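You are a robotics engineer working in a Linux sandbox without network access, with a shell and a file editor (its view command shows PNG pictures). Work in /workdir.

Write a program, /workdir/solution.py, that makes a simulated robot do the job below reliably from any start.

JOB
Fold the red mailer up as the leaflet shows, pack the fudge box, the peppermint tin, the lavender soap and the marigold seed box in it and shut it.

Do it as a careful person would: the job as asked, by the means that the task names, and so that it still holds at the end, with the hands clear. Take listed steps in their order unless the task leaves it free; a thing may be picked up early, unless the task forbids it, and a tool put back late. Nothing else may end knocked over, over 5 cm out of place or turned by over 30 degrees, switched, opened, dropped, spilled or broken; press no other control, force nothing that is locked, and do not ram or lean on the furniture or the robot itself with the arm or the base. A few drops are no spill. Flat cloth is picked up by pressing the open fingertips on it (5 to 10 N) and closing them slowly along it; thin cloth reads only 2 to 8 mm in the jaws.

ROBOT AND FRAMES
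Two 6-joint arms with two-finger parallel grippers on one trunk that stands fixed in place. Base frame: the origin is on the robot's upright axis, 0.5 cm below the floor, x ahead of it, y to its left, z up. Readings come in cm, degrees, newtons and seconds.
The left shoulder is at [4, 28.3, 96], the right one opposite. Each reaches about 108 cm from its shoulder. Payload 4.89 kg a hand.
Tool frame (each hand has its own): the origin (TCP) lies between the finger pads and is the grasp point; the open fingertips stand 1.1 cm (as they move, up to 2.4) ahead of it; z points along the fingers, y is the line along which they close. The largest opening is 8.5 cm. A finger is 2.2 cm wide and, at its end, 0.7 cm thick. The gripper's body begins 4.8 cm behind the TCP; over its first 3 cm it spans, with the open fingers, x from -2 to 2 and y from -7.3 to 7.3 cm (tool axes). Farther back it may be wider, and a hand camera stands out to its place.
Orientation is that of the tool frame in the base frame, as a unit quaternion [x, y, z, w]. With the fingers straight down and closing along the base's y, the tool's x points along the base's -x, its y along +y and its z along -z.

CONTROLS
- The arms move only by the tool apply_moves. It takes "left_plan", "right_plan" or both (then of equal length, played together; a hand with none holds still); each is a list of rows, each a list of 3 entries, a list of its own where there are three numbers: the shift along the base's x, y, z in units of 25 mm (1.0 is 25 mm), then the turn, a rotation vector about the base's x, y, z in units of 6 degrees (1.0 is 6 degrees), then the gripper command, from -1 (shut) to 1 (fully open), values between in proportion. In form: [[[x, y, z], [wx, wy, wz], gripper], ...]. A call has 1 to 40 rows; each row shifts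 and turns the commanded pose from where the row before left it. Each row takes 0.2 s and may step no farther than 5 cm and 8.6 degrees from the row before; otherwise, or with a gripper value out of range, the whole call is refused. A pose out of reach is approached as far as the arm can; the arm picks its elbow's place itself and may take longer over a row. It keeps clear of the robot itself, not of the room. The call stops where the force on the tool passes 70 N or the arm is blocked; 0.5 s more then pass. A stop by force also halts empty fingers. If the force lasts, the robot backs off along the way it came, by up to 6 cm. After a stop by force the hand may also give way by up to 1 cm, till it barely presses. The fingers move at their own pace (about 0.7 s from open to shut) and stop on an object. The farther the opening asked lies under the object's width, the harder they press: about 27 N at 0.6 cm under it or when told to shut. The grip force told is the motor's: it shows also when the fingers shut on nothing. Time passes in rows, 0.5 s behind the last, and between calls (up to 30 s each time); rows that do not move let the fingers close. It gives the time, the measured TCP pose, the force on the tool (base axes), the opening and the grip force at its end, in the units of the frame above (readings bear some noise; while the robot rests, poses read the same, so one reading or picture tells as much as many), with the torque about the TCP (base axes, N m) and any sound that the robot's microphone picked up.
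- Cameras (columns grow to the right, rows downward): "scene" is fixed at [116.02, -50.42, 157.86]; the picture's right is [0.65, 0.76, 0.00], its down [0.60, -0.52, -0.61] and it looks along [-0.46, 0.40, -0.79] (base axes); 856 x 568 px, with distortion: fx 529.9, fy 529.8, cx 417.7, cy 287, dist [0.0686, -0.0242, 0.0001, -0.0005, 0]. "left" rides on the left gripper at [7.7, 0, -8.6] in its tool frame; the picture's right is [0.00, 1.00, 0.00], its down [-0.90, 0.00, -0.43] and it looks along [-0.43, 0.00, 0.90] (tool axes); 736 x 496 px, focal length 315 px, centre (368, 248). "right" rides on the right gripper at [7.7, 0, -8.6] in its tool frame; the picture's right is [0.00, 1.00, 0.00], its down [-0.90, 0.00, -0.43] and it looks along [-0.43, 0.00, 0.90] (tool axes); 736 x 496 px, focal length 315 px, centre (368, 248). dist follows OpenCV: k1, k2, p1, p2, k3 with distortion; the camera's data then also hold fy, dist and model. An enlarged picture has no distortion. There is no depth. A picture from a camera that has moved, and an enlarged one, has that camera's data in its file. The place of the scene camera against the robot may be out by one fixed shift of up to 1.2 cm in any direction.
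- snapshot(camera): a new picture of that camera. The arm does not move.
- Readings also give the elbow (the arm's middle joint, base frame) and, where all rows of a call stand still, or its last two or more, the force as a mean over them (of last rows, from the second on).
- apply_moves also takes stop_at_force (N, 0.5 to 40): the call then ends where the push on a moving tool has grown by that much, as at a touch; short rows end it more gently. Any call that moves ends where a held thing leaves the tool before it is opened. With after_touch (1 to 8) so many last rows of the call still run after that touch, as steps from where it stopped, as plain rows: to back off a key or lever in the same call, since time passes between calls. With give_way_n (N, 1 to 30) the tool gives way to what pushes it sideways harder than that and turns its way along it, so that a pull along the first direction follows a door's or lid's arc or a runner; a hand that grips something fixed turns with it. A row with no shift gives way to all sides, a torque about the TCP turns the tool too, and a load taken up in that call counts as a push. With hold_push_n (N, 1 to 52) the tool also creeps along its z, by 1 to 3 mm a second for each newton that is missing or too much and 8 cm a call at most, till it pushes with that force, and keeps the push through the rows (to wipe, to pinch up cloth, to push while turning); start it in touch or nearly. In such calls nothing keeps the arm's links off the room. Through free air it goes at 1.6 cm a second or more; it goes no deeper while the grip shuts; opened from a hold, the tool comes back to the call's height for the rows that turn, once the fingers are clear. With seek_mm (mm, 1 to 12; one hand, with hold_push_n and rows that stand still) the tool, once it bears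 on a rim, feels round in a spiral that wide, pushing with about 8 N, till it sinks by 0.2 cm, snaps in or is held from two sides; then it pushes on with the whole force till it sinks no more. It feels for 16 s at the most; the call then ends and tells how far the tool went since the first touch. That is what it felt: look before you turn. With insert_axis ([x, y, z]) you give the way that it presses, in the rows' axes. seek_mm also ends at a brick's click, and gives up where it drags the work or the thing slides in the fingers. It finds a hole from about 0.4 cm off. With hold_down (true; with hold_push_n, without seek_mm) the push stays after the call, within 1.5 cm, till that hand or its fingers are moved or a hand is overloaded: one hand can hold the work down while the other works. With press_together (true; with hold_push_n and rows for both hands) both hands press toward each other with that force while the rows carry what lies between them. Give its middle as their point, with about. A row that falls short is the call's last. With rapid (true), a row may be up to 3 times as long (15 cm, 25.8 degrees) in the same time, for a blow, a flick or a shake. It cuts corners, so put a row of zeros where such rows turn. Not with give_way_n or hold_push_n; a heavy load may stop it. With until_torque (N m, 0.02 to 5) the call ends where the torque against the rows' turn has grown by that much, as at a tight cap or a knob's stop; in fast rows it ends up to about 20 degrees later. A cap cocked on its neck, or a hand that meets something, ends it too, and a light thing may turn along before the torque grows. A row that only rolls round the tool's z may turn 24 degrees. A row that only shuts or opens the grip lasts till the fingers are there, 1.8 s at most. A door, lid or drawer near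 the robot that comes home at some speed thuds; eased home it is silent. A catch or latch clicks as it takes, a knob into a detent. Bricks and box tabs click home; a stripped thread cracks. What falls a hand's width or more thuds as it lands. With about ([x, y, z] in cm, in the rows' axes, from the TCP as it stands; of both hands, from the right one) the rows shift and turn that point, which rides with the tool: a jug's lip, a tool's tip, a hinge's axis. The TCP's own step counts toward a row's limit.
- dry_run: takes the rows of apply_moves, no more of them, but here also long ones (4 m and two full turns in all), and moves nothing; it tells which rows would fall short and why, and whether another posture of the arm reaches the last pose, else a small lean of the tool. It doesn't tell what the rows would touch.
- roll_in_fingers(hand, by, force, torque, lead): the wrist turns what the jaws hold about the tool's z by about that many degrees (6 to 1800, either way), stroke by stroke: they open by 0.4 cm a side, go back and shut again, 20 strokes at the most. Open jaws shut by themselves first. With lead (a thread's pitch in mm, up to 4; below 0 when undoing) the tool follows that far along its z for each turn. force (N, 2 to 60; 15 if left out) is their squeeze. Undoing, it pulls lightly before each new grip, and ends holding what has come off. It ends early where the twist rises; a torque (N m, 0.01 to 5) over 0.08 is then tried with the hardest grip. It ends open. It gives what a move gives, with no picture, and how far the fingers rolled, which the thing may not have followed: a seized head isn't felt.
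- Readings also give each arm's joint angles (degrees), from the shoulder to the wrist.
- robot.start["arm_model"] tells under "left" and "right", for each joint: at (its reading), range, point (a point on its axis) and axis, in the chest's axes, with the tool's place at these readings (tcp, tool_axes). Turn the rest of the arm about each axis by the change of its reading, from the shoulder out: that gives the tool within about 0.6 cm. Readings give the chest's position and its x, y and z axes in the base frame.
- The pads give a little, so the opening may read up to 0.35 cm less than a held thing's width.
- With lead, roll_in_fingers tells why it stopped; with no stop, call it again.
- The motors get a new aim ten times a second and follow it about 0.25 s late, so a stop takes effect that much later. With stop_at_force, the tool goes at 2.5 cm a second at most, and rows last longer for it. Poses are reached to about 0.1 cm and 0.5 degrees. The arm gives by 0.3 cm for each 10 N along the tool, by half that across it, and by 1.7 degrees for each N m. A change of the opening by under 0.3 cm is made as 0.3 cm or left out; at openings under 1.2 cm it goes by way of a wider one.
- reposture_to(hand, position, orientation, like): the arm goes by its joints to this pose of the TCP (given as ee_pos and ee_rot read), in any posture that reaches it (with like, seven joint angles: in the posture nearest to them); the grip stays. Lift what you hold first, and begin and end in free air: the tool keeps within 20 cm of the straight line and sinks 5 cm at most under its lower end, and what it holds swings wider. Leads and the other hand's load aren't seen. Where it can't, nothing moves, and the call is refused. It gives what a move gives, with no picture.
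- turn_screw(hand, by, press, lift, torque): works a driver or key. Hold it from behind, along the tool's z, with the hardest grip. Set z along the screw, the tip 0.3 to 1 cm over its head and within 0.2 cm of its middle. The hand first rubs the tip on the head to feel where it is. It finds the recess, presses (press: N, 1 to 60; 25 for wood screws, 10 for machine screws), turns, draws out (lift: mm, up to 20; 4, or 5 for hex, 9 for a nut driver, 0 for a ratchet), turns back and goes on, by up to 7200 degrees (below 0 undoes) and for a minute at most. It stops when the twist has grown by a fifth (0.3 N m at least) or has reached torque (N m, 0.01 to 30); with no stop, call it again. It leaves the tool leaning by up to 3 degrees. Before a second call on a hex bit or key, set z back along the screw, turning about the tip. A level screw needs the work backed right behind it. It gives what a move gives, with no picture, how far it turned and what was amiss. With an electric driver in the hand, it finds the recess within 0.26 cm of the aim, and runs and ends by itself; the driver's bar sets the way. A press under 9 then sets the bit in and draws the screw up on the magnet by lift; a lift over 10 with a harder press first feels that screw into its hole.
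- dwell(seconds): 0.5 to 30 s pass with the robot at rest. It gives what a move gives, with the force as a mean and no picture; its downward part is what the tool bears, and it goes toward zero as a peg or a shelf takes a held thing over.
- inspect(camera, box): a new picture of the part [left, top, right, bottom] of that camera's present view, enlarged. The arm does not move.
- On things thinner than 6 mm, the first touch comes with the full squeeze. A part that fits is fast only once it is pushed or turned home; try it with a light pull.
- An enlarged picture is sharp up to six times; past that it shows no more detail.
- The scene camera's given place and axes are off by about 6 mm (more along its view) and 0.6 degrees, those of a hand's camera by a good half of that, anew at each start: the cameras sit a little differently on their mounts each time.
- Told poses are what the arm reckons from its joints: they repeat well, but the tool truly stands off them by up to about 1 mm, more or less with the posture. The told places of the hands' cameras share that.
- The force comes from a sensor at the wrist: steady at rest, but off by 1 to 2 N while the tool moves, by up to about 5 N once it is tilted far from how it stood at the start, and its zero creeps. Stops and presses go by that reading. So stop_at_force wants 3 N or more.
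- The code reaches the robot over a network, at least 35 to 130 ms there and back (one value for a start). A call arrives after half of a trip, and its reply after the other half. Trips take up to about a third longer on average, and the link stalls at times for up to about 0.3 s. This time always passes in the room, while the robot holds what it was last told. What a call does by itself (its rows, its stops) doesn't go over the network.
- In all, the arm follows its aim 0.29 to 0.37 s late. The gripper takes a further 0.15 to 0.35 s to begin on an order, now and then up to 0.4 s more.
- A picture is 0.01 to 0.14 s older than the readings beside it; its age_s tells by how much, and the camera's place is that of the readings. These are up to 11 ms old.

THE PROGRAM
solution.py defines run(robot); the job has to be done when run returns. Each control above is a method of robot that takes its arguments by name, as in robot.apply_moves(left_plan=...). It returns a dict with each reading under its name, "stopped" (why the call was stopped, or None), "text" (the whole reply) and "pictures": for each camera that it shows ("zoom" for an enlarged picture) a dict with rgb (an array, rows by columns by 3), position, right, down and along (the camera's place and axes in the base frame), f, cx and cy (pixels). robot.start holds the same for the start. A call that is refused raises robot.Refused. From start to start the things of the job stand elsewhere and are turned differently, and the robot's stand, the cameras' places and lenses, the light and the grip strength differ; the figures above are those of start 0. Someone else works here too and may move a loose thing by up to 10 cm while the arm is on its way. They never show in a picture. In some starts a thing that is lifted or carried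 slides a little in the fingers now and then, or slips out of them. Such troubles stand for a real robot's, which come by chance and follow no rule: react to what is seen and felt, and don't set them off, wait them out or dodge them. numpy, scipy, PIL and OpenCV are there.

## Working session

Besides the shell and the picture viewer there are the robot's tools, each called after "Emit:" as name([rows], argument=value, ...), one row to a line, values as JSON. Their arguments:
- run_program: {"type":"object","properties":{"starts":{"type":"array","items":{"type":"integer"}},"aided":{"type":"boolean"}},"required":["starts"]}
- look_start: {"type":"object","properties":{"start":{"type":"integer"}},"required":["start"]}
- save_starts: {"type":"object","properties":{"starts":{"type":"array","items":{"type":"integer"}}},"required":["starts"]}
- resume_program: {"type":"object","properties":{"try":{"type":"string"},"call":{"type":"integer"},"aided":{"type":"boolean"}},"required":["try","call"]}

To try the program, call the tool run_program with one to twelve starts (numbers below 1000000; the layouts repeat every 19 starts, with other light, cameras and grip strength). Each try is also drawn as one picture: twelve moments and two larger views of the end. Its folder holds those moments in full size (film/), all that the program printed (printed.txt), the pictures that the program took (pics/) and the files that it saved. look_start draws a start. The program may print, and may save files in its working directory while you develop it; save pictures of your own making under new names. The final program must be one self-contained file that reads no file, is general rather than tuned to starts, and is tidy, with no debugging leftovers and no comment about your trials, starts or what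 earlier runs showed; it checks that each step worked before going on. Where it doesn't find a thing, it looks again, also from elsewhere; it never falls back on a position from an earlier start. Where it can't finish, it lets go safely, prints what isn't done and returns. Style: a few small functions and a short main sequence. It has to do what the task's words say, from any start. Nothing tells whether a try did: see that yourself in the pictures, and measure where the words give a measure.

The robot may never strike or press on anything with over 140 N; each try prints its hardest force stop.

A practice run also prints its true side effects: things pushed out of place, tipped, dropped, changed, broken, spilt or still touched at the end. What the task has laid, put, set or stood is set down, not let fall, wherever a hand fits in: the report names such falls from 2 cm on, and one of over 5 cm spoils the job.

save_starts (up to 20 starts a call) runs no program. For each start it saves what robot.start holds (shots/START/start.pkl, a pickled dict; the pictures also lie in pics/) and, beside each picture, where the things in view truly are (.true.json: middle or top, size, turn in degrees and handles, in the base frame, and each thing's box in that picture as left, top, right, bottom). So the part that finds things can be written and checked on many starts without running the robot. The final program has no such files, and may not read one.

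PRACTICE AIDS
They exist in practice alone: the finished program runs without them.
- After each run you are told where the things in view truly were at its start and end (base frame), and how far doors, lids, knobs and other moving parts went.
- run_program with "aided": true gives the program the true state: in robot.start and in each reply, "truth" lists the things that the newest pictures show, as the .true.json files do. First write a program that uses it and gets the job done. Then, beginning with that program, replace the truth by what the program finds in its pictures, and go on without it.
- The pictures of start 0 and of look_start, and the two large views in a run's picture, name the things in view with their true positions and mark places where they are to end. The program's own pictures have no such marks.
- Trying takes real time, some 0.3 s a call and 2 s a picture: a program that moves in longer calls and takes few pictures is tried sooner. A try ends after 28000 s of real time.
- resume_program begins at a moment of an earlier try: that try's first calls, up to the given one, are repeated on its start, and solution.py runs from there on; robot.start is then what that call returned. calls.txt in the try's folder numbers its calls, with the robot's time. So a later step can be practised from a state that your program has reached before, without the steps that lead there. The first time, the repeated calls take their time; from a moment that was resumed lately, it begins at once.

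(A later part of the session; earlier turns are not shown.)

```bash
cd /workdir && wc -l src/*.py && cat src/a_geom.py src/b_rig.py src/c_model.py
```

```text
  219 src/a_geom.py
   52 src/b_rig.py
   83 src/c_model.py
  192 src/d_vision.py
  105 src/e_things.py
  201 src/f_room.py
  291 src/g_poses.py
  190 src/h_goods.py
  225 src/i_place.py
  135 src/j_fold.py
   62 src/k_main.py
 1755 total
"""Fold the red mailer, pack the four goods in it and shut it.

Lengths are in cm and angles in degrees.  The mailer's frame has its origin on
the table under the middle of its floor, x to its right and y towards its lid.
A side is +1 for right and -1 for left, of the robot as well as of the mailer.
"""
import re
from contextlib import suppress
from functools import partial
from itertools import product
from typing import NamedTuple

import cv2
import numpy as np
from scipy import ndimage
from scipy.optimize import least_squares
from scipy.spatial import cKDTree
from scipy.spatial.transform import Rotation

X, Y, Z = np.eye(3)
SIDES = (1, -1)
NAME = {1: "right", -1: "left"}
OPEN = 8.5


class Trouble(Exception):
    """A step did not work."""


# ---------------------------------------------------------------- geometry

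def vec(x, y, z=0.0):
    return np.array([x, y, z], float)


def norm(v):
    return np.linalg.norm(v, axis=-1)


def cos(angle):
    return np.cos(np.radians(angle))


def sin(angle):
    return np.sin(np.radians(angle))


def heading(angle):
    return vec(cos(angle), sin(angle))


def bearing(v):
    return np.degrees(np.arctan2(v[1], v[0]))


def wrap(angle):
    return (angle + 180) % 360 - 180


def rot(axis, angle=1.0):
    return cv2.Rodrigues(np.radians(angle * axis))[0]


def grid(*axes):
    return np.stack(np.meshgrid(*axes, indexing="ij"), -1).reshape(-1, len(axes)).astype(float)


def shortfall(margin):
    """Cost of the margins that are below zero."""
    return np.minimum(margin, 0) ** 2


class Pose(NamedTuple):
    """Place, orientation and opening of a gripper."""
    p: np.ndarray
    R: np.ndarray
    w: float

    def shifted(self, by):
        return self._replace(p=self.p + by)

    def raised(self, by):
        return self.shifted(by * Z)

    def backed(self, by):
        return self.shifted(-by * self.R[:, 2])

    def opened(self, w):
        return self._replace(w=w)

    def swung(self, pivot, axis, angle):
        turn = rot(axis, angle)
        return Pose(pivot + turn @ (self.p - pivot), turn @ self.R, self.w)


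def stacked(poses):
    """Many poses as one Pose of arrays."""
    return Pose(*(np.array(field, float) for field in zip(*poses)))


class Frame:
    """A frame that lies on the table."""

    def __init__(self, origin, yaw):
        self.origin, self.yaw = np.array(origin, float), yaw

    @property
    def axes(self):
        return rot(Z, self.yaw)

    def outward(self, points):
        return points @ self.axes.T + self.origin

    def inward(self, points):
        return (points - self.origin) @ self.axes

    def world(self, pose):
        return Pose(self.outward(pose.p), self.axes @ pose.R, pose.w)

    def local(self, pose):
        return Pose(self.inward(pose.p), self.axes.T @ pose.R, pose.w)


def tool(camera, lean=vec(0, 0)):
    """Fingers down with the camera on the given side, then the wrist leaned over by `lean`."""
    return rot(np.cross(Z, lean)) @ np.column_stack([camera, np.cross(-Z, camera), -Z])


def tip_ahead(w):
    """How far the fingertips stand ahead of the TCP at an opening."""
    return np.sqrt(5.75 ** 2 - (w / 2 - 0.57) ** 2) - 3.3


def tip(point, R, w=0.0, edge=vec(0, 0), finger=vec(0, 0), back=0.0):
    """The pose that puts the fingertips at a point.

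    `finger` picks the finger and `edge` the edge of its pad that lie in these
    directions; `back` moves the spot from the pad towards the finger's back.
    """
    spot = vec(1.1 * np.sign(edge @ R[:, 0]), (w / 2 + back) * np.sign(finger @ R[:, 1]), tip_ahead(w))
    return Pose(point - R @ spot, R, w)


def subdivide(start, path, step, turn):
    """The path from `start` on, in steps no longer than `step` and `turn`."""
    steps = []
    for end in path:
        shift, twist = end.p - start.p, Rotation.from_matrix(end.R @ start.R.T).as_rotvec(degrees=True)
        count = max(1, int(np.ceil(max(norm(shift) / step, norm(twist) / turn))))
        steps += [Pose(start.p + shift * k / count, rot(twist, k / count) @ start.R, end.w)
                  for k in range(1, count + 1)]
        start = end
    return steps


# ---------------------------------------------------------------- the arms

def arm_base(side):
    return vec(6, -42 * side, 96)


def solve_arm(side, pose):
    """Elbow, forearm's end and both wrist points, and the room left to the arm's limits in cm."""
    def dot(a, b):
        return (a * b).sum(-1)

    mirror = vec(1, side, 1)
    x, z = pose.R[..., 0] * mirror, pose.R[..., 2] * mirror
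    wrist = (pose.p - arm_base(side)) * mirror - 24.2 * z
    pan = np.arctan2(wrist[..., 1], wrist[..., 0]) - np.arcsin(np.minimum(1, 13.4 / norm(wrist[..., :2])))
    out = np.stack([np.cos(pan), np.sin(pan), 0 * pan], -1)
    across = np.cross(Z, out)
    link = np.cross(z, across)
    link /= norm(link)[..., None] + 1e-9
    knuckle = wrist - 10 * link
    span = np.hypot(dot(knuckle, out), knuckle[..., 2])
    bend = np.arccos(np.clip((span ** 2 - 42.5 ** 2 - 39.2 ** 2) / (2 * 42.5 * 39.2), -1, 1))
    lift = (np.arctan2(dot(knuckle, out), knuckle[..., 2])
            - np.arctan2(39.2 * np.sin(bend), 42.5 + 39.2 * np.cos(bend)))
    pitch = np.degrees(lift + bend + np.arctan2(link[..., 2], dot(link, out)))
    swing = np.degrees(np.arcsin(np.clip(dot(z, across), -1, 1)))
    roll = np.degrees(np.arctan2(dot(np.cross(x, link), z), -dot(link, x)))
    elbow = 42.5 * (np.sin(lift)[..., None] * out + np.cos(lift)[..., None] * Z)
    spare = np.min([81.7 - span, span - 15, (268 - pitch) / 3, (pitch + 60) / 3,
                    (80 - abs(swing)) / 3, (172 - abs(roll)) / 3], 0)
    points = (elbow, knuckle - 12.7 * across, knuckle, wrist)
    return [p * mirror + arm_base(side) for p in points], spare


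def arm_balls(side, pose):
    """Centres and radii of balls that cover arm and hand, and the room left to the arm's limits."""
    (elbow, end, knuckle, wrist), spare = solve_arm(side, pose)
    balls = [(elbow + (end - elbow) * part, 5) for part in np.linspace(0, 1, 6)]
    balls += [((end + knuckle) / 2, 4.5), (knuckle, 6), (wrist, 6)]
    w, ahead = pose.w, tip_ahead(pose.w)
    hand = [(0, 0, -17, 4.2), (0, 0, -13, 4.2), (0, 0, -9.5, 4), (8.3, 0, -9.8, 2.2), (5, 0, -10, 1.7),
            (-4.5, 0, -9, 1.9)]
    for k in SIDES:
        hand += [(0, k * (w / 2 + 0.35), ahead - 0.9, 0.9), (0, k * (w / 2 + 1), ahead - 3.2, 1.4),
                 (0, k * (w / 3 + 2.4), -3.5, 1.9), (0, k * (w / 8 + 4.3), -6.2, 2.1)]
    for *place, radius in hand:
        balls.append((pose.p + sum(pose.R[..., k] * np.asarray(place[k])[..., None] for k in range(3)), radius))
    return np.stack([centre for centre, _ in balls], -2), np.array([radius for _, radius in balls]), spare


def hides(side, pose, eye, rays):
    """Which of the rays from an eye run into an arm."""
    centres, radii, _ = arm_balls(side, pose)
    centres = np.vstack([np.linspace(arm_base(side), centres[0], 6) + 7 * side * Y, centres]) - eye
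    tangents = np.sqrt(np.maximum(norm(centres) ** 2 - (1.3 * np.r_[[9] * 6, radii]) ** 2, 0))
    return (rays / norm(rays)[..., None] @ centres.T > tangents)[..., norm(centres) > 2.5].any(-1)


def arm_gap(poses):
    """The distance between the two arms."""
    (right, radii, _), (left, _, _) = (arm_balls(side, poses[side]) for side in SIDES)
    return (norm(right[..., None, :] - left[..., None, :, :]) - radii - radii[:, None]).min((-2, -1))


class Rig:
    """Moves both arms and keeps the poses they were last told."""

    def __init__(self, robot):
        self.robot, self.reading, self.clicks, self.load = robot, robot.start, 0, None
        self.aim = {side: self.measured(side) for side in SIDES}

    def read(self, side, what):
        return np.array(self.reading[f"{NAME[side]}_{what}"], float)

    def measured(self, side):
        return Pose(self.read(side, "ee_pos"), Rotation.from_quat(self.read(side, "ee_rot")).as_matrix(),
                    min(OPEN, float(self.read(side, "gripper_width"))))

    def take(self, reply):
        self.reading = reply
        self.clicks += sum(line.count("click") for line in reply["text"].splitlines() if line.startswith("heard"))

    def wait(self, seconds):
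        self.take(self.robot.dwell(seconds=seconds))

    def row(self, side, pose):
        last, self.aim[side] = self.aim[side], pose
        twist = Rotation.from_matrix(pose.R @ last.R.T).as_rotvec(degrees=True)
        return [((pose.p - last.p) / 2.5).tolist(), (twist / 6).tolist(), float(np.clip(2 * pose.w / OPEN - 1, -1, 1))]

    def move(self, paths, step=3.5, turn=8, **options):
        """Move the hands along their paths together; tells whether a touch or a lost load ended the move."""
        todo = {side: subdivide(self.aim[side], paths.get(side, [self.aim[side]]), step, turn) for side in SIDES}
        moving = list(paths)
        while count := max(map(len, todo.values())):
            todo = {side: poses + poses[-1:] * (count - len(poses)) for side, poses in todo.items()}
            plans = {f"{NAME[side]}_plan": [self.row(side, pose) for pose in todo[side][:40]] for side in moving}
            self.take(self.robot.apply_moves(**plans, **options))
            stop = self.reading["stopped"]
            if not stop and all(norm(self.measured(side).p - self.aim[side].p) < 2.5 for side in moving):
                todo = {side: poses[40:] for side, poses in todo.items()}
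                continue
            self.aim = {side: self.measured(side).opened(self.aim[side].w) for side in SIDES}
            slipped = stop and "left the tool" in stop
            if slipped and not self.load:
                # A card that slides out between the pads ends a call too; both hands then go on as planned.
                done, moving = min(int(re.search(r"row (\d+)", stop)[1]), count - 1), SIDES
                todo = {side: subdivide(self.aim[side], [poses[done]], min(step, 0.7), turn) + poses[done + 1:]
                        for side, poses in todo.items()}
            elif slipped or stop and "stop_at_force" in options:
                return True
            else:
                raise Trouble(f"an arm was held up: {stop or 'out of reach'}")
        return False


# ---------------------------------------------------------------- the mailer

CARD = 0.3
HALF_DEPTH = 5.65
HALF_WIDTH = 9.33
WALL_TOP = 6.6
LID_HINGE = vec(0, HALF_DEPTH, 6.45)
LID_LENGTH = 10.97
WING_HINGE = 8.17
EARS_BENT_OUT = -33  # The side flaps push a wall's ears back while that wall is folded far over.


def die_cut():
    """Each panel's parent, a point on its crease, the crease's axis and its outline, lying flat."""
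    def mirrored(half):
        return half + [(-x, y) for x, y in half[::-1]]

    ear = [(9, 5.88), (9, 11.63), (11.65, 11.45), (14.08, 10.05), (14.08, 6.27), (13.65, 5.88)]
    wing = [(8.2, 12.25), (9.05, 12.42), (9.9, 12.8), (10.7, 13.4), (11.6, 14.28), (12.5, 15.47),
            (13.38, 16.86), (13.38, 20.3), (8.17, 22.15)]
    tuck = [(7.6, 22.92), (7.53, 26.45), (7.36, 27.2), (6.9, 27.85), (6.2, 28.3), (5.4, 28.45)]
    panels = {
        "floor": (None, (0, 0), X, mirrored([(9.33, -5.65), (9.33, 5.65)])),
        "front": ("floor", (0, -5.65), -X, mirrored([(9.05, -5.65), (9.05, -11.9)])),
        "back": ("floor", (0, 5.65), X, mirrored([(9.05, 5.65), (9.05, 11.95)])),
        "lid": ("back", (0, 11.95), X, mirrored([(8.2, 11.95), (8.17, 22.15), (8.03, 22.92)])),
        "tuck": ("lid", (0, 22.92), X, mirrored(tuck)),
    }
    for s in SIDES:
        for name, parent, crease, outline in (
                ("front ear", "front", 9, [(x, -y) for x, y in ear]),
                ("back ear", "back", 9, ear),
                ("wing", "lid", 8.17, wing),
                ("outer", "floor", 9.33, [(9.33, -5.7), (15.62, -5.7), (15.62, 5.7), (9.33, 5.7)]),
                ("top", ("outer", s), 15.62, [(15.62, -5.3), (16.32, -5.3), (16.32, 5.3), (15.62, 5.3)]),
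                ("inner", ("top", s), 16.32, [(16.32, -5.3), (22.15, -4.95), (22.15, 4.95), (16.32, 5.3)])):
            panels[name, s] = (parent, (s * crease, 0), -s * Y, [(s * x, y) for x, y in outline])
    return {name: (parent, vec(*crease, CARD / 2), axis, np.array([vec(x, y, CARD / 2) for x, y in outline]))
            for name, (parent, crease, axis, outline) in panels.items()}


PANELS = die_cut()


def along_outline(outline, step):
    """Points along a closed outline, and its direction at each."""
    points, directions = [], []
    for a, b in zip(outline, np.roll(outline, -1, 0)):
        count = int(norm(b - a) / step) + 1
        points += [a + (b - a) * (k + 0.5) / count for k in range(count)]
        directions += [(b - a) / norm(b - a)] * count
    return np.array(points), np.array(directions)


class Mailer(Frame):
    """Where the mailer is, and how far each of its creases is folded."""

    def __init__(self, origin, yaw):
        super().__init__(origin, yaw)
        self.angles = {}

    def panels(self, changes=None):
        """Each panel's outline and normal in the base frame."""
        angles = {**self.angles, **(changes or {})}
        placed, panels = {None: (self.axes, self.origin)}, {}
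        for name, (parent, crease, axis, outline) in PANELS.items():
            (R, shift), fold = placed[parent], rot(axis, angles.get(name, 0))
            R, shift = placed[name] = R @ fold, shift + R @ (crease - fold @ crease)
            panels[name] = outline @ R.T + shift, R[:, 2]
        return panels

    def cloud(self):
        """Points spread over all the panels."""
        points = []
        for outline, _ in self.panels().values():
            middle = outline.mean(0)
            points += [along_outline(middle + (outline - middle) * part, 1.2)[0] for part in (1, 0.7, 0.4, 0.1)]
        return np.vstack(points)


FLAT_BLANK = Mailer(vec(0, 0), 0).cloud()
```

```bash
cd /workdir && cat src/d_vision.py
```

```text
# ---------------------------------------------------------------- pictures

class View:
    """A white-balanced picture with its camera; `error` is that camera's mounting error."""

    def __init__(self, camera, picture, error, hands):
        self.camera, self.picture, self.error = camera, picture, error
        rgb = cv2.GaussianBlur(np.asarray(picture["rgb"], np.float32), (0, 0), 0.7)
        pale = rgb[rgb.min(2) >= 0.72 * rgb.max(2)]
        white = np.median(pale[pale[:, 1] >= np.percentile(pale[:, 1], 60)], 0) + 1
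        self.rgb = rgb = (rgb / white).astype(np.float32)
        red, green, blue = rgb.transpose(2, 0, 1)
        hue, _, self.value = cv2.split(cv2.cvtColor(rgb, cv2.COLOR_RGB2HSV))
        self.hue = (hue + 50) % 360 - 50
        self.saturation = np.ptp(rgb, axis=2) / (self.value + 0.05)
        self.redness = red - green - abs(green - blue)
        self.red_share = self.redness / (red + 0.05)
        position, axes = self.place()
        rows, columns = np.mgrid[2:len(red):4, 2:len(red.T):4]
        rays = np.dstack([columns - picture["cx"], rows - picture["cy"], 0 * rows + picture["f"]]) @ axes
        robot = np.any([hides(side, pose, position, rays) for side, pose in hands.items()], 0)
        self.robot = cv2.resize(np.uint8(robot), red.shape[::-1]) > 0
        self.pale = (self.saturation < 0.14) & (self.value > 0.4) & ~self.robot

    def place(self, error=None):
        """The camera's position and its axes as rows."""
        error = self.error if error is None else error
        axes = np.array([self.picture[key] for key in ("right", "down", "along")])
        return self.picture["position"] + error[:3] @ axes, rot(error[3:]) @ axes

    def project(self, points, error=None):
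        """Column and row of base-frame points."""
        picture, (position, axes) = self.picture, self.place(error)
        local = (points - position) @ axes.T
        x, y = (local[..., k] / np.maximum(local[..., 2], 0.5) for k in (0, 1))
        k1, k2, p1, p2, k3 = picture.get("dist", np.zeros(5))
        r = np.minimum(x * x + y * y, 1.2)
        bulge = 1 + k1 * r + k2 * r ** 2 + k3 * r ** 3
        x, y = (x * bulge + 2 * p1 * x * y + p2 * (r + 2 * x * x), y * bulge + 2 * p2 * x * y + p1 * (r + 2 * y * y))
        return np.stack([picture["cx"] + picture["f"] * x, picture["cy"] + picture.get("fy", picture["f"]) * y], -1) - 0.5

    def on_plane(self, pixels, z):
        """The points at the height z that these pixels show."""
        (position, axes), aimed = self.place(), pixels - np.array([self.picture["cx"], self.picture["cy"]])
        for _ in range(4):
            rays = np.c_[aimed, np.full(len(aimed), self.picture["f"])] @ axes
            aimed = aimed + pixels - self.project(position + rays)
        return position + rays * (z - position[2]) / np.minimum(rays[:, 2:], -1)

    def scale(self, points):
        """Pixels per cm at these points."""
        position, axes = self.place()
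        return self.picture["f"] / np.maximum((points - position) @ axes[2], 0.5)

    def sample(self, image, points):
        return read_pixels(image, self.project(points))

    def silhouette(self, shapes):
        """The pixels covered by convex shapes."""
        mask = np.zeros(self.value.shape, np.uint8)
        for shape in shapes:
            cv2.fillConvexPoly(mask, cv2.convexHull(np.int32(self.project(shape) * 8)), 1, shift=3)
        return mask > 0


def read_pixels(image, pixels):
    return ndimage.map_coordinates(np.float32(image), [pixels[..., 1], pixels[..., 0]], order=1)


MAP_X, MAP_Y = np.arange(10, 140), np.arange(-115, 116)


def map_points(z):
    """The points of a one-centimetre map of the room in front of the robot, at one height."""
    return grid(MAP_X, MAP_Y, [z]).reshape(len(MAP_X), len(MAP_Y), 3)


def find_pattern(views, reds, others, z):
    """Match and frame of the best place on the plane z for a pattern of red and other points."""
    pad, layers, best = 35, {}, (-np.inf, None)
    for level in set(reds[:, 2]) | set(others[:, 2]):
        votes = [view.sample(np.where((view.saturation > 0.25) & (abs(view.hue) < 24), 1, -1) * (view.value > 0.15),
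                             map_points(z + level)) for view in views]
        layers[level] = np.pad(np.clip(sum(votes), -1.5, 1.5), pad)
    for yaw in range(-180, 180, 4):
        match = 0
        for points, sign in ((reds, 1), (others, -1)):
            cells = np.round(points @ rot(Z, yaw).T).astype(int) + pad
            match += sum(layers[level][i:i + len(MAP_X), j:j + len(MAP_Y)]
                         for (i, j, _), level in zip(cells, points[:, 2])) * (sign / len(points))
        if match.max() > best[0]:
            i, j = np.unravel_index(match.argmax(), match.shape)
            best = match.max(), Frame(vec(MAP_X[i], MAP_Y[j], z), yaw)
    return best


def find_blank(views, heights):
    """The flat mailer's rough place, or None."""
    points = grid(np.arange(-27, 28, 3), np.arange(-17, 34, 3), [CARD])
    gap = cKDTree(FLAT_BLANK).query(points)[0]
    finds = [find_pattern(views, points[gap < 0.9], points[(gap > 1.5) & (gap < 5)], z) for z in heights]
    match, frame = max(finds, key=lambda find: find[0])
    return Mailer(frame.origin, frame.yaw) if match > 1 else None


def follow_mailer(views, mailer):
    """If the pictures show the table where the mailer should be, look for it round about."""
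    def share(images, points):
        return np.mean([view.sample(image, points).mean(-1) for view, image in zip(views, images)], 0)

    pale, cloud = [view.pale for view in views], mailer.cloud()[::6]
    if (stray := share(pale, cloud)) > 0.08:
        origins, body, finds = mailer.origin + grid(np.arange(-12, 13), np.arange(-12, 13), [0]), mailer.inward(cloud), []
        for yaw in mailer.yaw + np.arange(-30, 31, 6):
            match = share([(view.red_share > 0.25) - 1.0 * view.pale for view in views],
                          origins[:, None] + body @ rot(Z, yaw).T)
            finds.append((match.max(), Frame(origins[match.argmax()], yaw)))
        found = max(finds, key=lambda find: find[0])[1]
        if share(pale, found.outward(body)) < stray / 2:
            mailer.origin, mailer.yaw = found.origin, found.yaw


def on_leaflet(across, up):
    """Points of the leaflet's leaning board, from the middle of its foot."""
    return grid(across, up) @ np.array([X, vec(0, sin(27), cos(27))])


def find_leaflet(views, z):
    """The frame of the leaflet's foot, found by its three rows of red drawings, or None."""
    columns, rows = np.array([-13.3, 0, 13.3]), np.array([4.6, 13.2, 21.6])
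    drawings = on_leaflet(np.r_[columns - 1.5, columns + 1.5], np.r_[rows - 1, rows + 1])
    paper = np.vstack([on_leaflet([-20, -6.7, 6.7, 20], [*rows, 9.2, 18.2, 26]), on_leaflet(columns, [0.3, 9.2, 18.2, 29])])
    match, frame = find_pattern(views, drawings, paper, z)
    return frame if match > 1.1 else None


def find_edges(view, mailer, names, leeway):
    """Outline points of the named panels, the picture's outward normals there and the red edges seen."""
    panels, eye = mailer.panels(), view.place()[0]
    faces = {name: outline + normal * CARD / 2 * np.sign((eye - outline[0]) @ normal)
             for name, (outline, normal) in panels.items()}
    covered = view.silhouette(faces.values())
    points, normals = [], []
    for name in names:
        spots, directions = along_outline(faces[name], 0.6)
        pixels = view.project(spots)
        outward = (view.project(spots + 0.05 * directions) - pixels)[:, ::-1] * [1, -1]
        outward *= np.sign(((pixels - view.project(faces[name].mean(0))) * outward).sum(1))[:, None]
        points.append(spots)
        normals.append(outward / (norm(outward)[:, None] + 1e-9))
    points, normals = np.vstack(points), np.vstack(normals)
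    pixels, span = view.project(points), np.clip(leeway * view.scale(points), 3, 40)[:, None]
    steps = np.arange(-44, 44.1, 0.5)
    lines = pixels[:, None] + steps[:, None] * normals[:, None]
    free = ~((read_pixels(covered, lines) > 0.5) & (steps > 2) & (steps < span + 4)).any(1)
    fall = -ndimage.gaussian_filter1d(read_pixels(view.redness, lines), 1.5, order=1)
    peak, each = np.where(abs(steps) <= span, fall, -1).argmax(1), np.arange(len(points))
    before, at, after = (fall[each, peak + k] for k in (-1, 0, 1))
    between = np.clip(0.25 * (after - before) / np.maximum(2 * at - before - after, 1e-6), -0.5, 0.5)
    seen = pixels + (steps[peak] + between)[:, None] * normals
    inside, outside = seen - 2.5 * normals, seen + 3 * normals
    keep = (free & (read_pixels(view.red_share, inside) > 0.2) & (read_pixels(view.value, outside + 3 * normals) > 0.3)
            & (read_pixels(view.redness, outside) < 0.4 * read_pixels(view.redness, inside)))
    return points[keep], normals[keep], seen[keep]


def fit_mailer(views, mailer, names, height_doubt=1e-3, calibrate=False):
    """Move the mailer, and if asked the cameras, to where its edges are seen; gives how many agree."""
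    errors = {view.camera: view.error for view in views if calibrate}
    doubts = np.array([[0.8] * 3 + [0.5] * 3 if camera == "scene" else [0.3] * 6 for camera in errors]).ravel()

    def misfit(values):
        moved = Frame(mailer.origin + values[:3], mailer.yaw + values[3])
        tried = dict(zip(errors, values[4:].reshape(-1, 6)))
        gaps = [((view.project(moved.outward(mailer.inward(points)), tried.get(view.camera)) - seen) * normals).sum(1)
                / (1 + 0.08 * view.scale(points)) for view, (points, normals, seen) in zip(views, edges)]
        return np.concatenate([*gaps, values[:4] / [3, 3, height_doubt, 10], values[4:] / doubts])

    for leeway in (2.5, 1.5, 0.8, 0.4):
        edges = [find_edges(view, mailer, names, leeway) for view in views]
        count = sum(len(points) for points, _, _ in edges)
        values, weights = np.concatenate([np.zeros(4), *errors.values()]), np.ones(count + 4 + len(doubts))
        for _ in range(4):
            values = least_squares(lambda v: misfit(v) * weights, values, method="lm", max_nfev=100).x
            gaps = misfit(values)[:count]
            weights[:count] = (1 + gaps ** 2) ** -0.5
        mailer.origin, mailer.yaw = mailer.origin + values[:3], mailer.yaw + values[3]
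        for error, found in zip(errors.values(), values[4:].reshape(-1, 6)):
            error[:] = found
    return (abs(gaps) < 1).sum()
```

```bash
cd /workdir && cat src/e_things.py src/f_room.py
```

```text
def fold_angle(views, mailer, name, leaflet):
    """Of the angles at which the mailer's outline fits the red in the pictures, the one closest to the expected."""
    angles = np.arange(-60 if "ear" in name[0] else 0, 115, 3)
    match = np.zeros(len(angles))
    for view in views:
        shapes = [view.silhouette(outline for outline, _ in mailer.panels({name: angle}).values()) for angle in angles]
        shown = np.any(shapes, 0) & (view.red_share > 0.2) & (view.value > 0.1)
        if shown.sum() > 100:
            red = shown & (view.red_share > 0.55 * np.median(view.red_share[shown]))
            votes = np.where(red, 1, -1 * ((view.value > 0.25) & ~view.robot))
            votes[view.silhouette([leaflet.outward(on_leaflet([-22, 22], [0, 31]))])] = 0
            pixel_area = max(view.scale(mailer.panels()[name][0].mean(0)), 1) ** -2
            match += [votes[shape].sum() * pixel_area for shape in shapes]
    likely = angles[match >= match.max() - 3]
    return likely[abs(likely - mailer.angles[name]).argmin()]


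def map_table(views, mailer, leaflet):
    """For each point of the map, how far inside the table's edge it lies."""
    points, votes = map_points(mailer.origin[2]), 0
    for view in views:
        coloured = (view.saturation > 0.2) & (view.red_share < 0.25) & ~view.robot
        votes += view.sample(view.pale - 2.0 * coloured, points) * (1 if view.camera == "scene" else 0.3)
    near = (leaflet.inward(points)[..., 1] < 12) & (norm(points - mailer.origin) < 62)
    seen = ndimage.binary_opening((votes > 0.5) & near, np.ones((3, 3)))
    parts, _ = ndimage.label(seen)
    beside = cKDTree(mailer.cloud()).query(points)[0] < 4
    touching = [part for part in np.unique(parts[beside]) if part and (parts == part).sum() > 150]
    if not touching:
        raise Trouble("the table was not found")
    top = np.zeros(seen.shape, np.uint8)
    cv2.fillConvexPoly(top, cv2.convexHull(np.int32(np.argwhere(np.isin(parts, touching))[:, ::-1])), 1)
    return ndimage.distance_transform_edt(top) - ndimage.distance_transform_edt(1 - top) + 0.5 - top


# Range of hues, usual hue and brightness against the table.
GOODS = {"fudge box": (8, 44, 25, 0.55), "peppermint tin": (125, 190, 158, 0.7),
         "lavender soap": (232, 290, 259, 0.85), "marigold seed box": (28, 68, 46, 0.95)}


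class Good(Frame):
    """One of the things to pack: a block with its length along x."""

    def __init__(self, name, origin, yaw=0.0, size=(6.5, 4.1, 1.9)):
        super().__init__(origin, yaw)
        self.name, self.size = name, np.array(size)

    def corners(self):
        return self.outward(grid([-0.5, 0.5], [-0.5, 0.5], [0, 1]) * self.size)

    def cloud(self):
        return self.outward(grid(np.linspace(-0.5, 0.5, 7), np.linspace(-0.5, 0.5, 5), [0.5, 1]) * self.size)


def plain_areas(view, colour, z):
    """The pixels of a colour that belong to large even surfaces, such as the floor."""
    shades = np.log(view.rgb + 0.1)
    slope = norm(np.dstack([ndimage.gaussian_gradient_magnitude(shades[..., k], 1.0) for k in range(3)]))
    parts, _ = ndimage.label(ndimage.binary_opening(colour & (slope < max(0.02, 2.5 * np.median(slope)))))
    largest_good = 60 * (view.picture["f"] / (view.place()[0][2] - z)) ** 2
    return ndimage.binary_dilation((np.bincount(parts.ravel()) > largest_good)[parts] & (parts > 0), iterations=2)


def coloured_like(view, name):
    low, high = GOODS[name][:2]
    reds = view.red_share[(view.red_share > 0.3) & (view.value > 0.3)]
    return ((view.hue > low) & (view.hue < high) & (view.saturation > (0.22 if high < 90 else 0.14))
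            & (view.value > 0.1) & (view.red_share < (0.65 * np.median(reds) if len(reds) > 500 else 0.35)))


def sightings(view, name, z):
    """The patches of a good's colour and size in a picture, as (doubt, good, outline in pixels)."""
    colour, (hue, brightness) = coloured_like(view, name), GOODS[name][2:]
    colour &= ~plain_areas(view, colour, z)
    parts, _ = ndimage.label(ndimage.binary_opening(ndimage.binary_closing(colour, iterations=3), iterations=3))
    for label in np.flatnonzero(np.bincount(parts.ravel()) > 60)[1:]:
        patch = parts == label
        outline = cv2.convexHull(np.int32(np.argwhere(patch)[:, ::-1]))[:, 0]
        middle, sides, turn = cv2.minAreaRect(np.float32(view.on_plane(outline, z + 1)[:, :2]))
        length, width = max(sides), min(sides)
        if 4.5 < length < 12 and 3 < width < 9:
            around = ndimage.binary_dilation(patch, iterations=10) & ~ndimage.binary_dilation(patch, iterations=4)
            shade = np.median(view.value[patch]) / np.percentile(view.value[around], 85)
            fill = ndimage.binary_fill_holes(patch).sum() / cv2.contourArea(outline)
            doubt = norm([(length - 7.2) / 2, (width - 5) / 2, 8 * max(0, 1 - fill),
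                          (np.median(view.hue[patch]) - hue) / 10, (shade - brightness) / 0.25])
            yield doubt, Good(name, vec(*middle, z), turn + 90 * (sides[0] < sides[1])), outline


def fit_good(good, view, outline):
    """The block whose silhouette best matches an outline in a picture."""
    directions = np.array([heading(angle)[:2] for angle in range(0, 360, 6)]).T

    def block(values):
        return Good(good.name, vec(*values[:2], good.origin[2]), values[2], values[3:])

    def misfit(values):
        gaps = (view.project(block(values).corners()) @ directions).max(0) - (outline @ directions).max(0) - 0.7
        return np.r_[gaps / view.scale(good.origin), (values[3:] - good.size) * [0.15, 0.25, 0.8]]

    fits = [least_squares(misfit, [*good.origin[:2], good.yaw + turn, *good.size], loss="soft_l1", f_scale=0.1)
            for turn in (0, 45, 90, 135)]
    return block(min(fits, key=lambda fit: fit.cost).x)


# ---------------------------------------------------------------- the room

WORLD = Frame(vec(0, 0), 0)
CAMERAS = ("scene", "left", "right")


class Room:
    """The robot, and what it knows of the table and the things on it."""

    def __init__(self, robot):
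        self.rig = Rig(robot)
        self.errors = {camera: np.zeros(6) for camera in CAMERAS}
        self.mailer = self.leaflet = self.table = self.work_spot = None
        self.goods = {}
        self.rests = {side: resting_pose(side, robot.start["pictures"]["scene"]["position"]) for side in SIDES}

    def view(self, camera, reply):
        return View(camera, reply["pictures"][camera], self.errors[camera], self.rig.aim)

    def look(self, *cameras):
        return [self.view(camera, self.rig.robot.snapshot(camera=camera)) for camera in cameras or CAMERAS]

    def hand(self, side, frame=None):
        return Hand(self, side, frame or self.mailer)

    def table_gap(self, points):
        """How far inside the table's edge these points lie."""
        return read_pixels(self.table.T + 50, points[None] - vec(MAP_X[0], MAP_Y[0]))[0] - 50

    def leaflet_gap(self, points):
        local, slope = self.leaflet.inward(points), on_leaflet([0], [1])[0]
        return norm(local - np.clip(local[..., :1], -21, 21) * X - np.clip(local @ slope, 0, 30)[..., None] * slope)

    def strain(self, side, poses):
        """For each pose, how near it brings the arm to its limits and to the leaflet."""
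        centres, radii, spare = arm_balls(side, poses)
        if self.leaflet is None:
            return shortfall(spare - 5)
        return shortfall(spare - 5) + shortfall((self.leaflet_gap(centres) - radii).min(-1) - 4)

    def crowding(self, side, poses, skip=None):
        """For each pose, how near it brings the arm and its load to the other arm and the things."""
        centres, radii, _ = arm_balls(side, poses)
        cost = shortfall(arm_gap({side: poses, -side: self.rig.aim[-side]}) - 3)
        if self.mailer:
            things = [self.mailer] + [good for name, good in self.goods.items() if name != skip]
            tree = cKDTree(np.vstack([thing.cloud() for thing in things]))
            gaps = np.minimum(tree.query(centres, distance_upper_bound=9)[0], centres[..., 2] - self.mailer.origin[2] + 1.5)
            cost += shortfall(gaps - radii - 2).sum(-1)
            if self.rig.load:
                cost += 3 * shortfall(tree.query(poses.p)[0] - 6.5) + shortfall(self.table_gap(poses.p) - 5) / 10
        return cost


def unwound(side, pose):
    """A pose as place, lean and the camera's bearing, counted so that the wrist doesn't wind up."""
    back = -pose.R[:, 2]
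    lean = heading(bearing(back)) * np.degrees(np.arccos(min(back[2], 1)))
    camera = bearing(rot(np.cross(lean, Z)) @ pose.R[:, 0])
    home = bearing(pose.p - arm_base(side)) + 180 - 12 * side
    return np.r_[pose.p, lean, home + wrap(camera - home)]


def route(room, side, goal):
    """The clearest of several ways through free air to a pose."""
    start, end = unwound(side, room.rig.aim[side]), unwound(side, goal)
    ways = []
    for rise, detour in product((-99, 0, 4, 9, 15, 22, 30), (0 * X, 15 * X, -15 * X, 15 * Y, -15 * Y)):
        first, last = start.copy(), end.copy()
        first[2], last[2] = np.maximum([start[2], end[2]], min(start[2], end[2]) + rise if rise else max(start[2], end[2]))
        stops = [start, first, (first + last) / 2 + np.r_[detour, 0, 0, 0, 0], last, end]
        way = [Pose(q[:3], tool(heading(q[6]), q[3:6]), room.rig.aim[side].w if b is first else goal.w)
               for a, b in zip(stops, stops[1:])
               for q in np.linspace(a, b, 1 + int(np.ceil(max(norm((b - a)[:3]) / 3, norm((b - a)[3:]) / 7))))[1:]]
        ways.append(way + [goal])

    def cost(way):
        poses = stacked(way)
        return len(way) + ((room.strain(side, poses) + room.crowding(side, poses)) ** 2).sum()

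    return min(ways, key=cost)


class Hand:
    """One hand, with its poses given in some frame."""

    def __init__(self, room, side, frame):
        self.room, self.rig, self.side, self.frame = room, room.rig, side, frame

    @property
    def aim(self):
        return self.frame.local(self.rig.aim[self.side])

    @property
    def measured(self):
        return self.frame.local(self.rig.measured(self.side))

    @property
    def lag(self):
        return self.measured.p - self.aim.p

    @property
    def force(self):
        return self.rig.read(self.side, "ft_force") @ self.frame.axes

    @property
    def grip(self):
        return self.rig.read(self.side, "grasp_force")

    @property
    def holding(self):
        return self.grip > 1.2

    def go(self, *path, **options):
        return self.rig.move({self.side: [self.frame.world(pose) for pose in path]}, **options)

    def travel(self, goal):
        """Go through free air, where the hand's true pose also puts right any drift of its aim."""
        self.rig.move({self.side: route(self.room, self.side, self.frame.world(goal))})
        self.wait(0.5)
        self.rig.aim[self.side] = self.rig.measured(self.side).opened(goal.w)

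    def approach(self, goal):
        """Travel to a pose near the mailer, and look where the mailer is now."""
        for _ in range(3):
            self.travel(goal)
            if locate(self.room) < 1.5:
                return
        raise Trouble("the mailer does not stay in its place")

    def wait(self, seconds):
        self.rig.wait(seconds)

    def press(self, pose):
        """Hold the card down at this pose, by the give of the arm."""
        self.approach(pose.raised(4))
        self.go(pose.raised(1.2))
        self.go(pose.raised(-1.3), step=0.7)

    def release(self):
        pose = self.aim
        self.go(pose.raised(1), pose.raised(4).opened(pose.w + 0.6), step=0.8)

    def expect(self, layers):
        if abs(self.measured.w - layers * CARD - 0.05) > 0.25:
            raise Trouble(f"the jaws read {self.measured.w} cm on {layers} layers of card")

    def pinch(self, pose):
        """Take the front wall or a finished side wall between the pads."""
        layers, opening = (1, 6) if abs(pose.p[0]) < 7 else (3, 3.5)
        self.approach(pose.backed(6).opened(opening))
        self.go(pose.opened(opening), step=2)
        self.go(pose)
        self.expect(layers)
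        self.room.mailer.angles["front"] = 90

    def unpinch(self):
        pose = self.aim.opened(3.5)
        self.go(pose)
        self.go(pose.backed(5))

    def bear(self, pose):
        """Bear down on a wall till it has given way to this pose, and stay there while its crease sets."""
        self.go(pose)
        for _ in range(12):
            self.go(pose.shifted(-self.lag / max(1, norm(self.lag))))
            self.wait(1)
            if self.measured.p[2] < pose.p[2] + 0.1:
                break
        self.wait(2)


def lookout(side, x, y, camera, lean):
    """A pose high over the table."""
    return Pose(vec(x, -side * y, 114), tool(heading(-side * camera), lean * heading(-side * camera)), OPEN)


def resting_pose(side, eye):
    """The lookout for an idle hand that hides the least of the table from the scene camera."""
    rays = grid(range(35, 100, 4), range(-30, 25, 4), [75]) - eye
    return min((lookout(side, *at) for at in ((52, 44, 105, 15), (38, 46, 120, 15), (60, 56, 95, 20))),
               key=lambda pose: round(hides(side, pose, eye, rays).mean(), 1))


def rest(room, *sides):
    """Send hands to their resting poses, the higher one first."""
    for side in sorted(sides or SIDES, key=lambda side: -room.rig.aim[side].p[2]):
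        if norm(room.rig.aim[side].p - room.rests[side].p) > 1:
            room.hand(side, WORLD).travel(room.rests[side])


def look_around(room):
    """Pictures from one pair of lookouts after another."""
    rest(room)
    yield room.look()
    for at in ((68, 24, 160, 0), (42, 52, 205, 0), (38, 20, 180, -10)):
        for side in SIDES:
            room.hand(side, WORLD).travel(lookout(side, *at))
        yield room.look()
```

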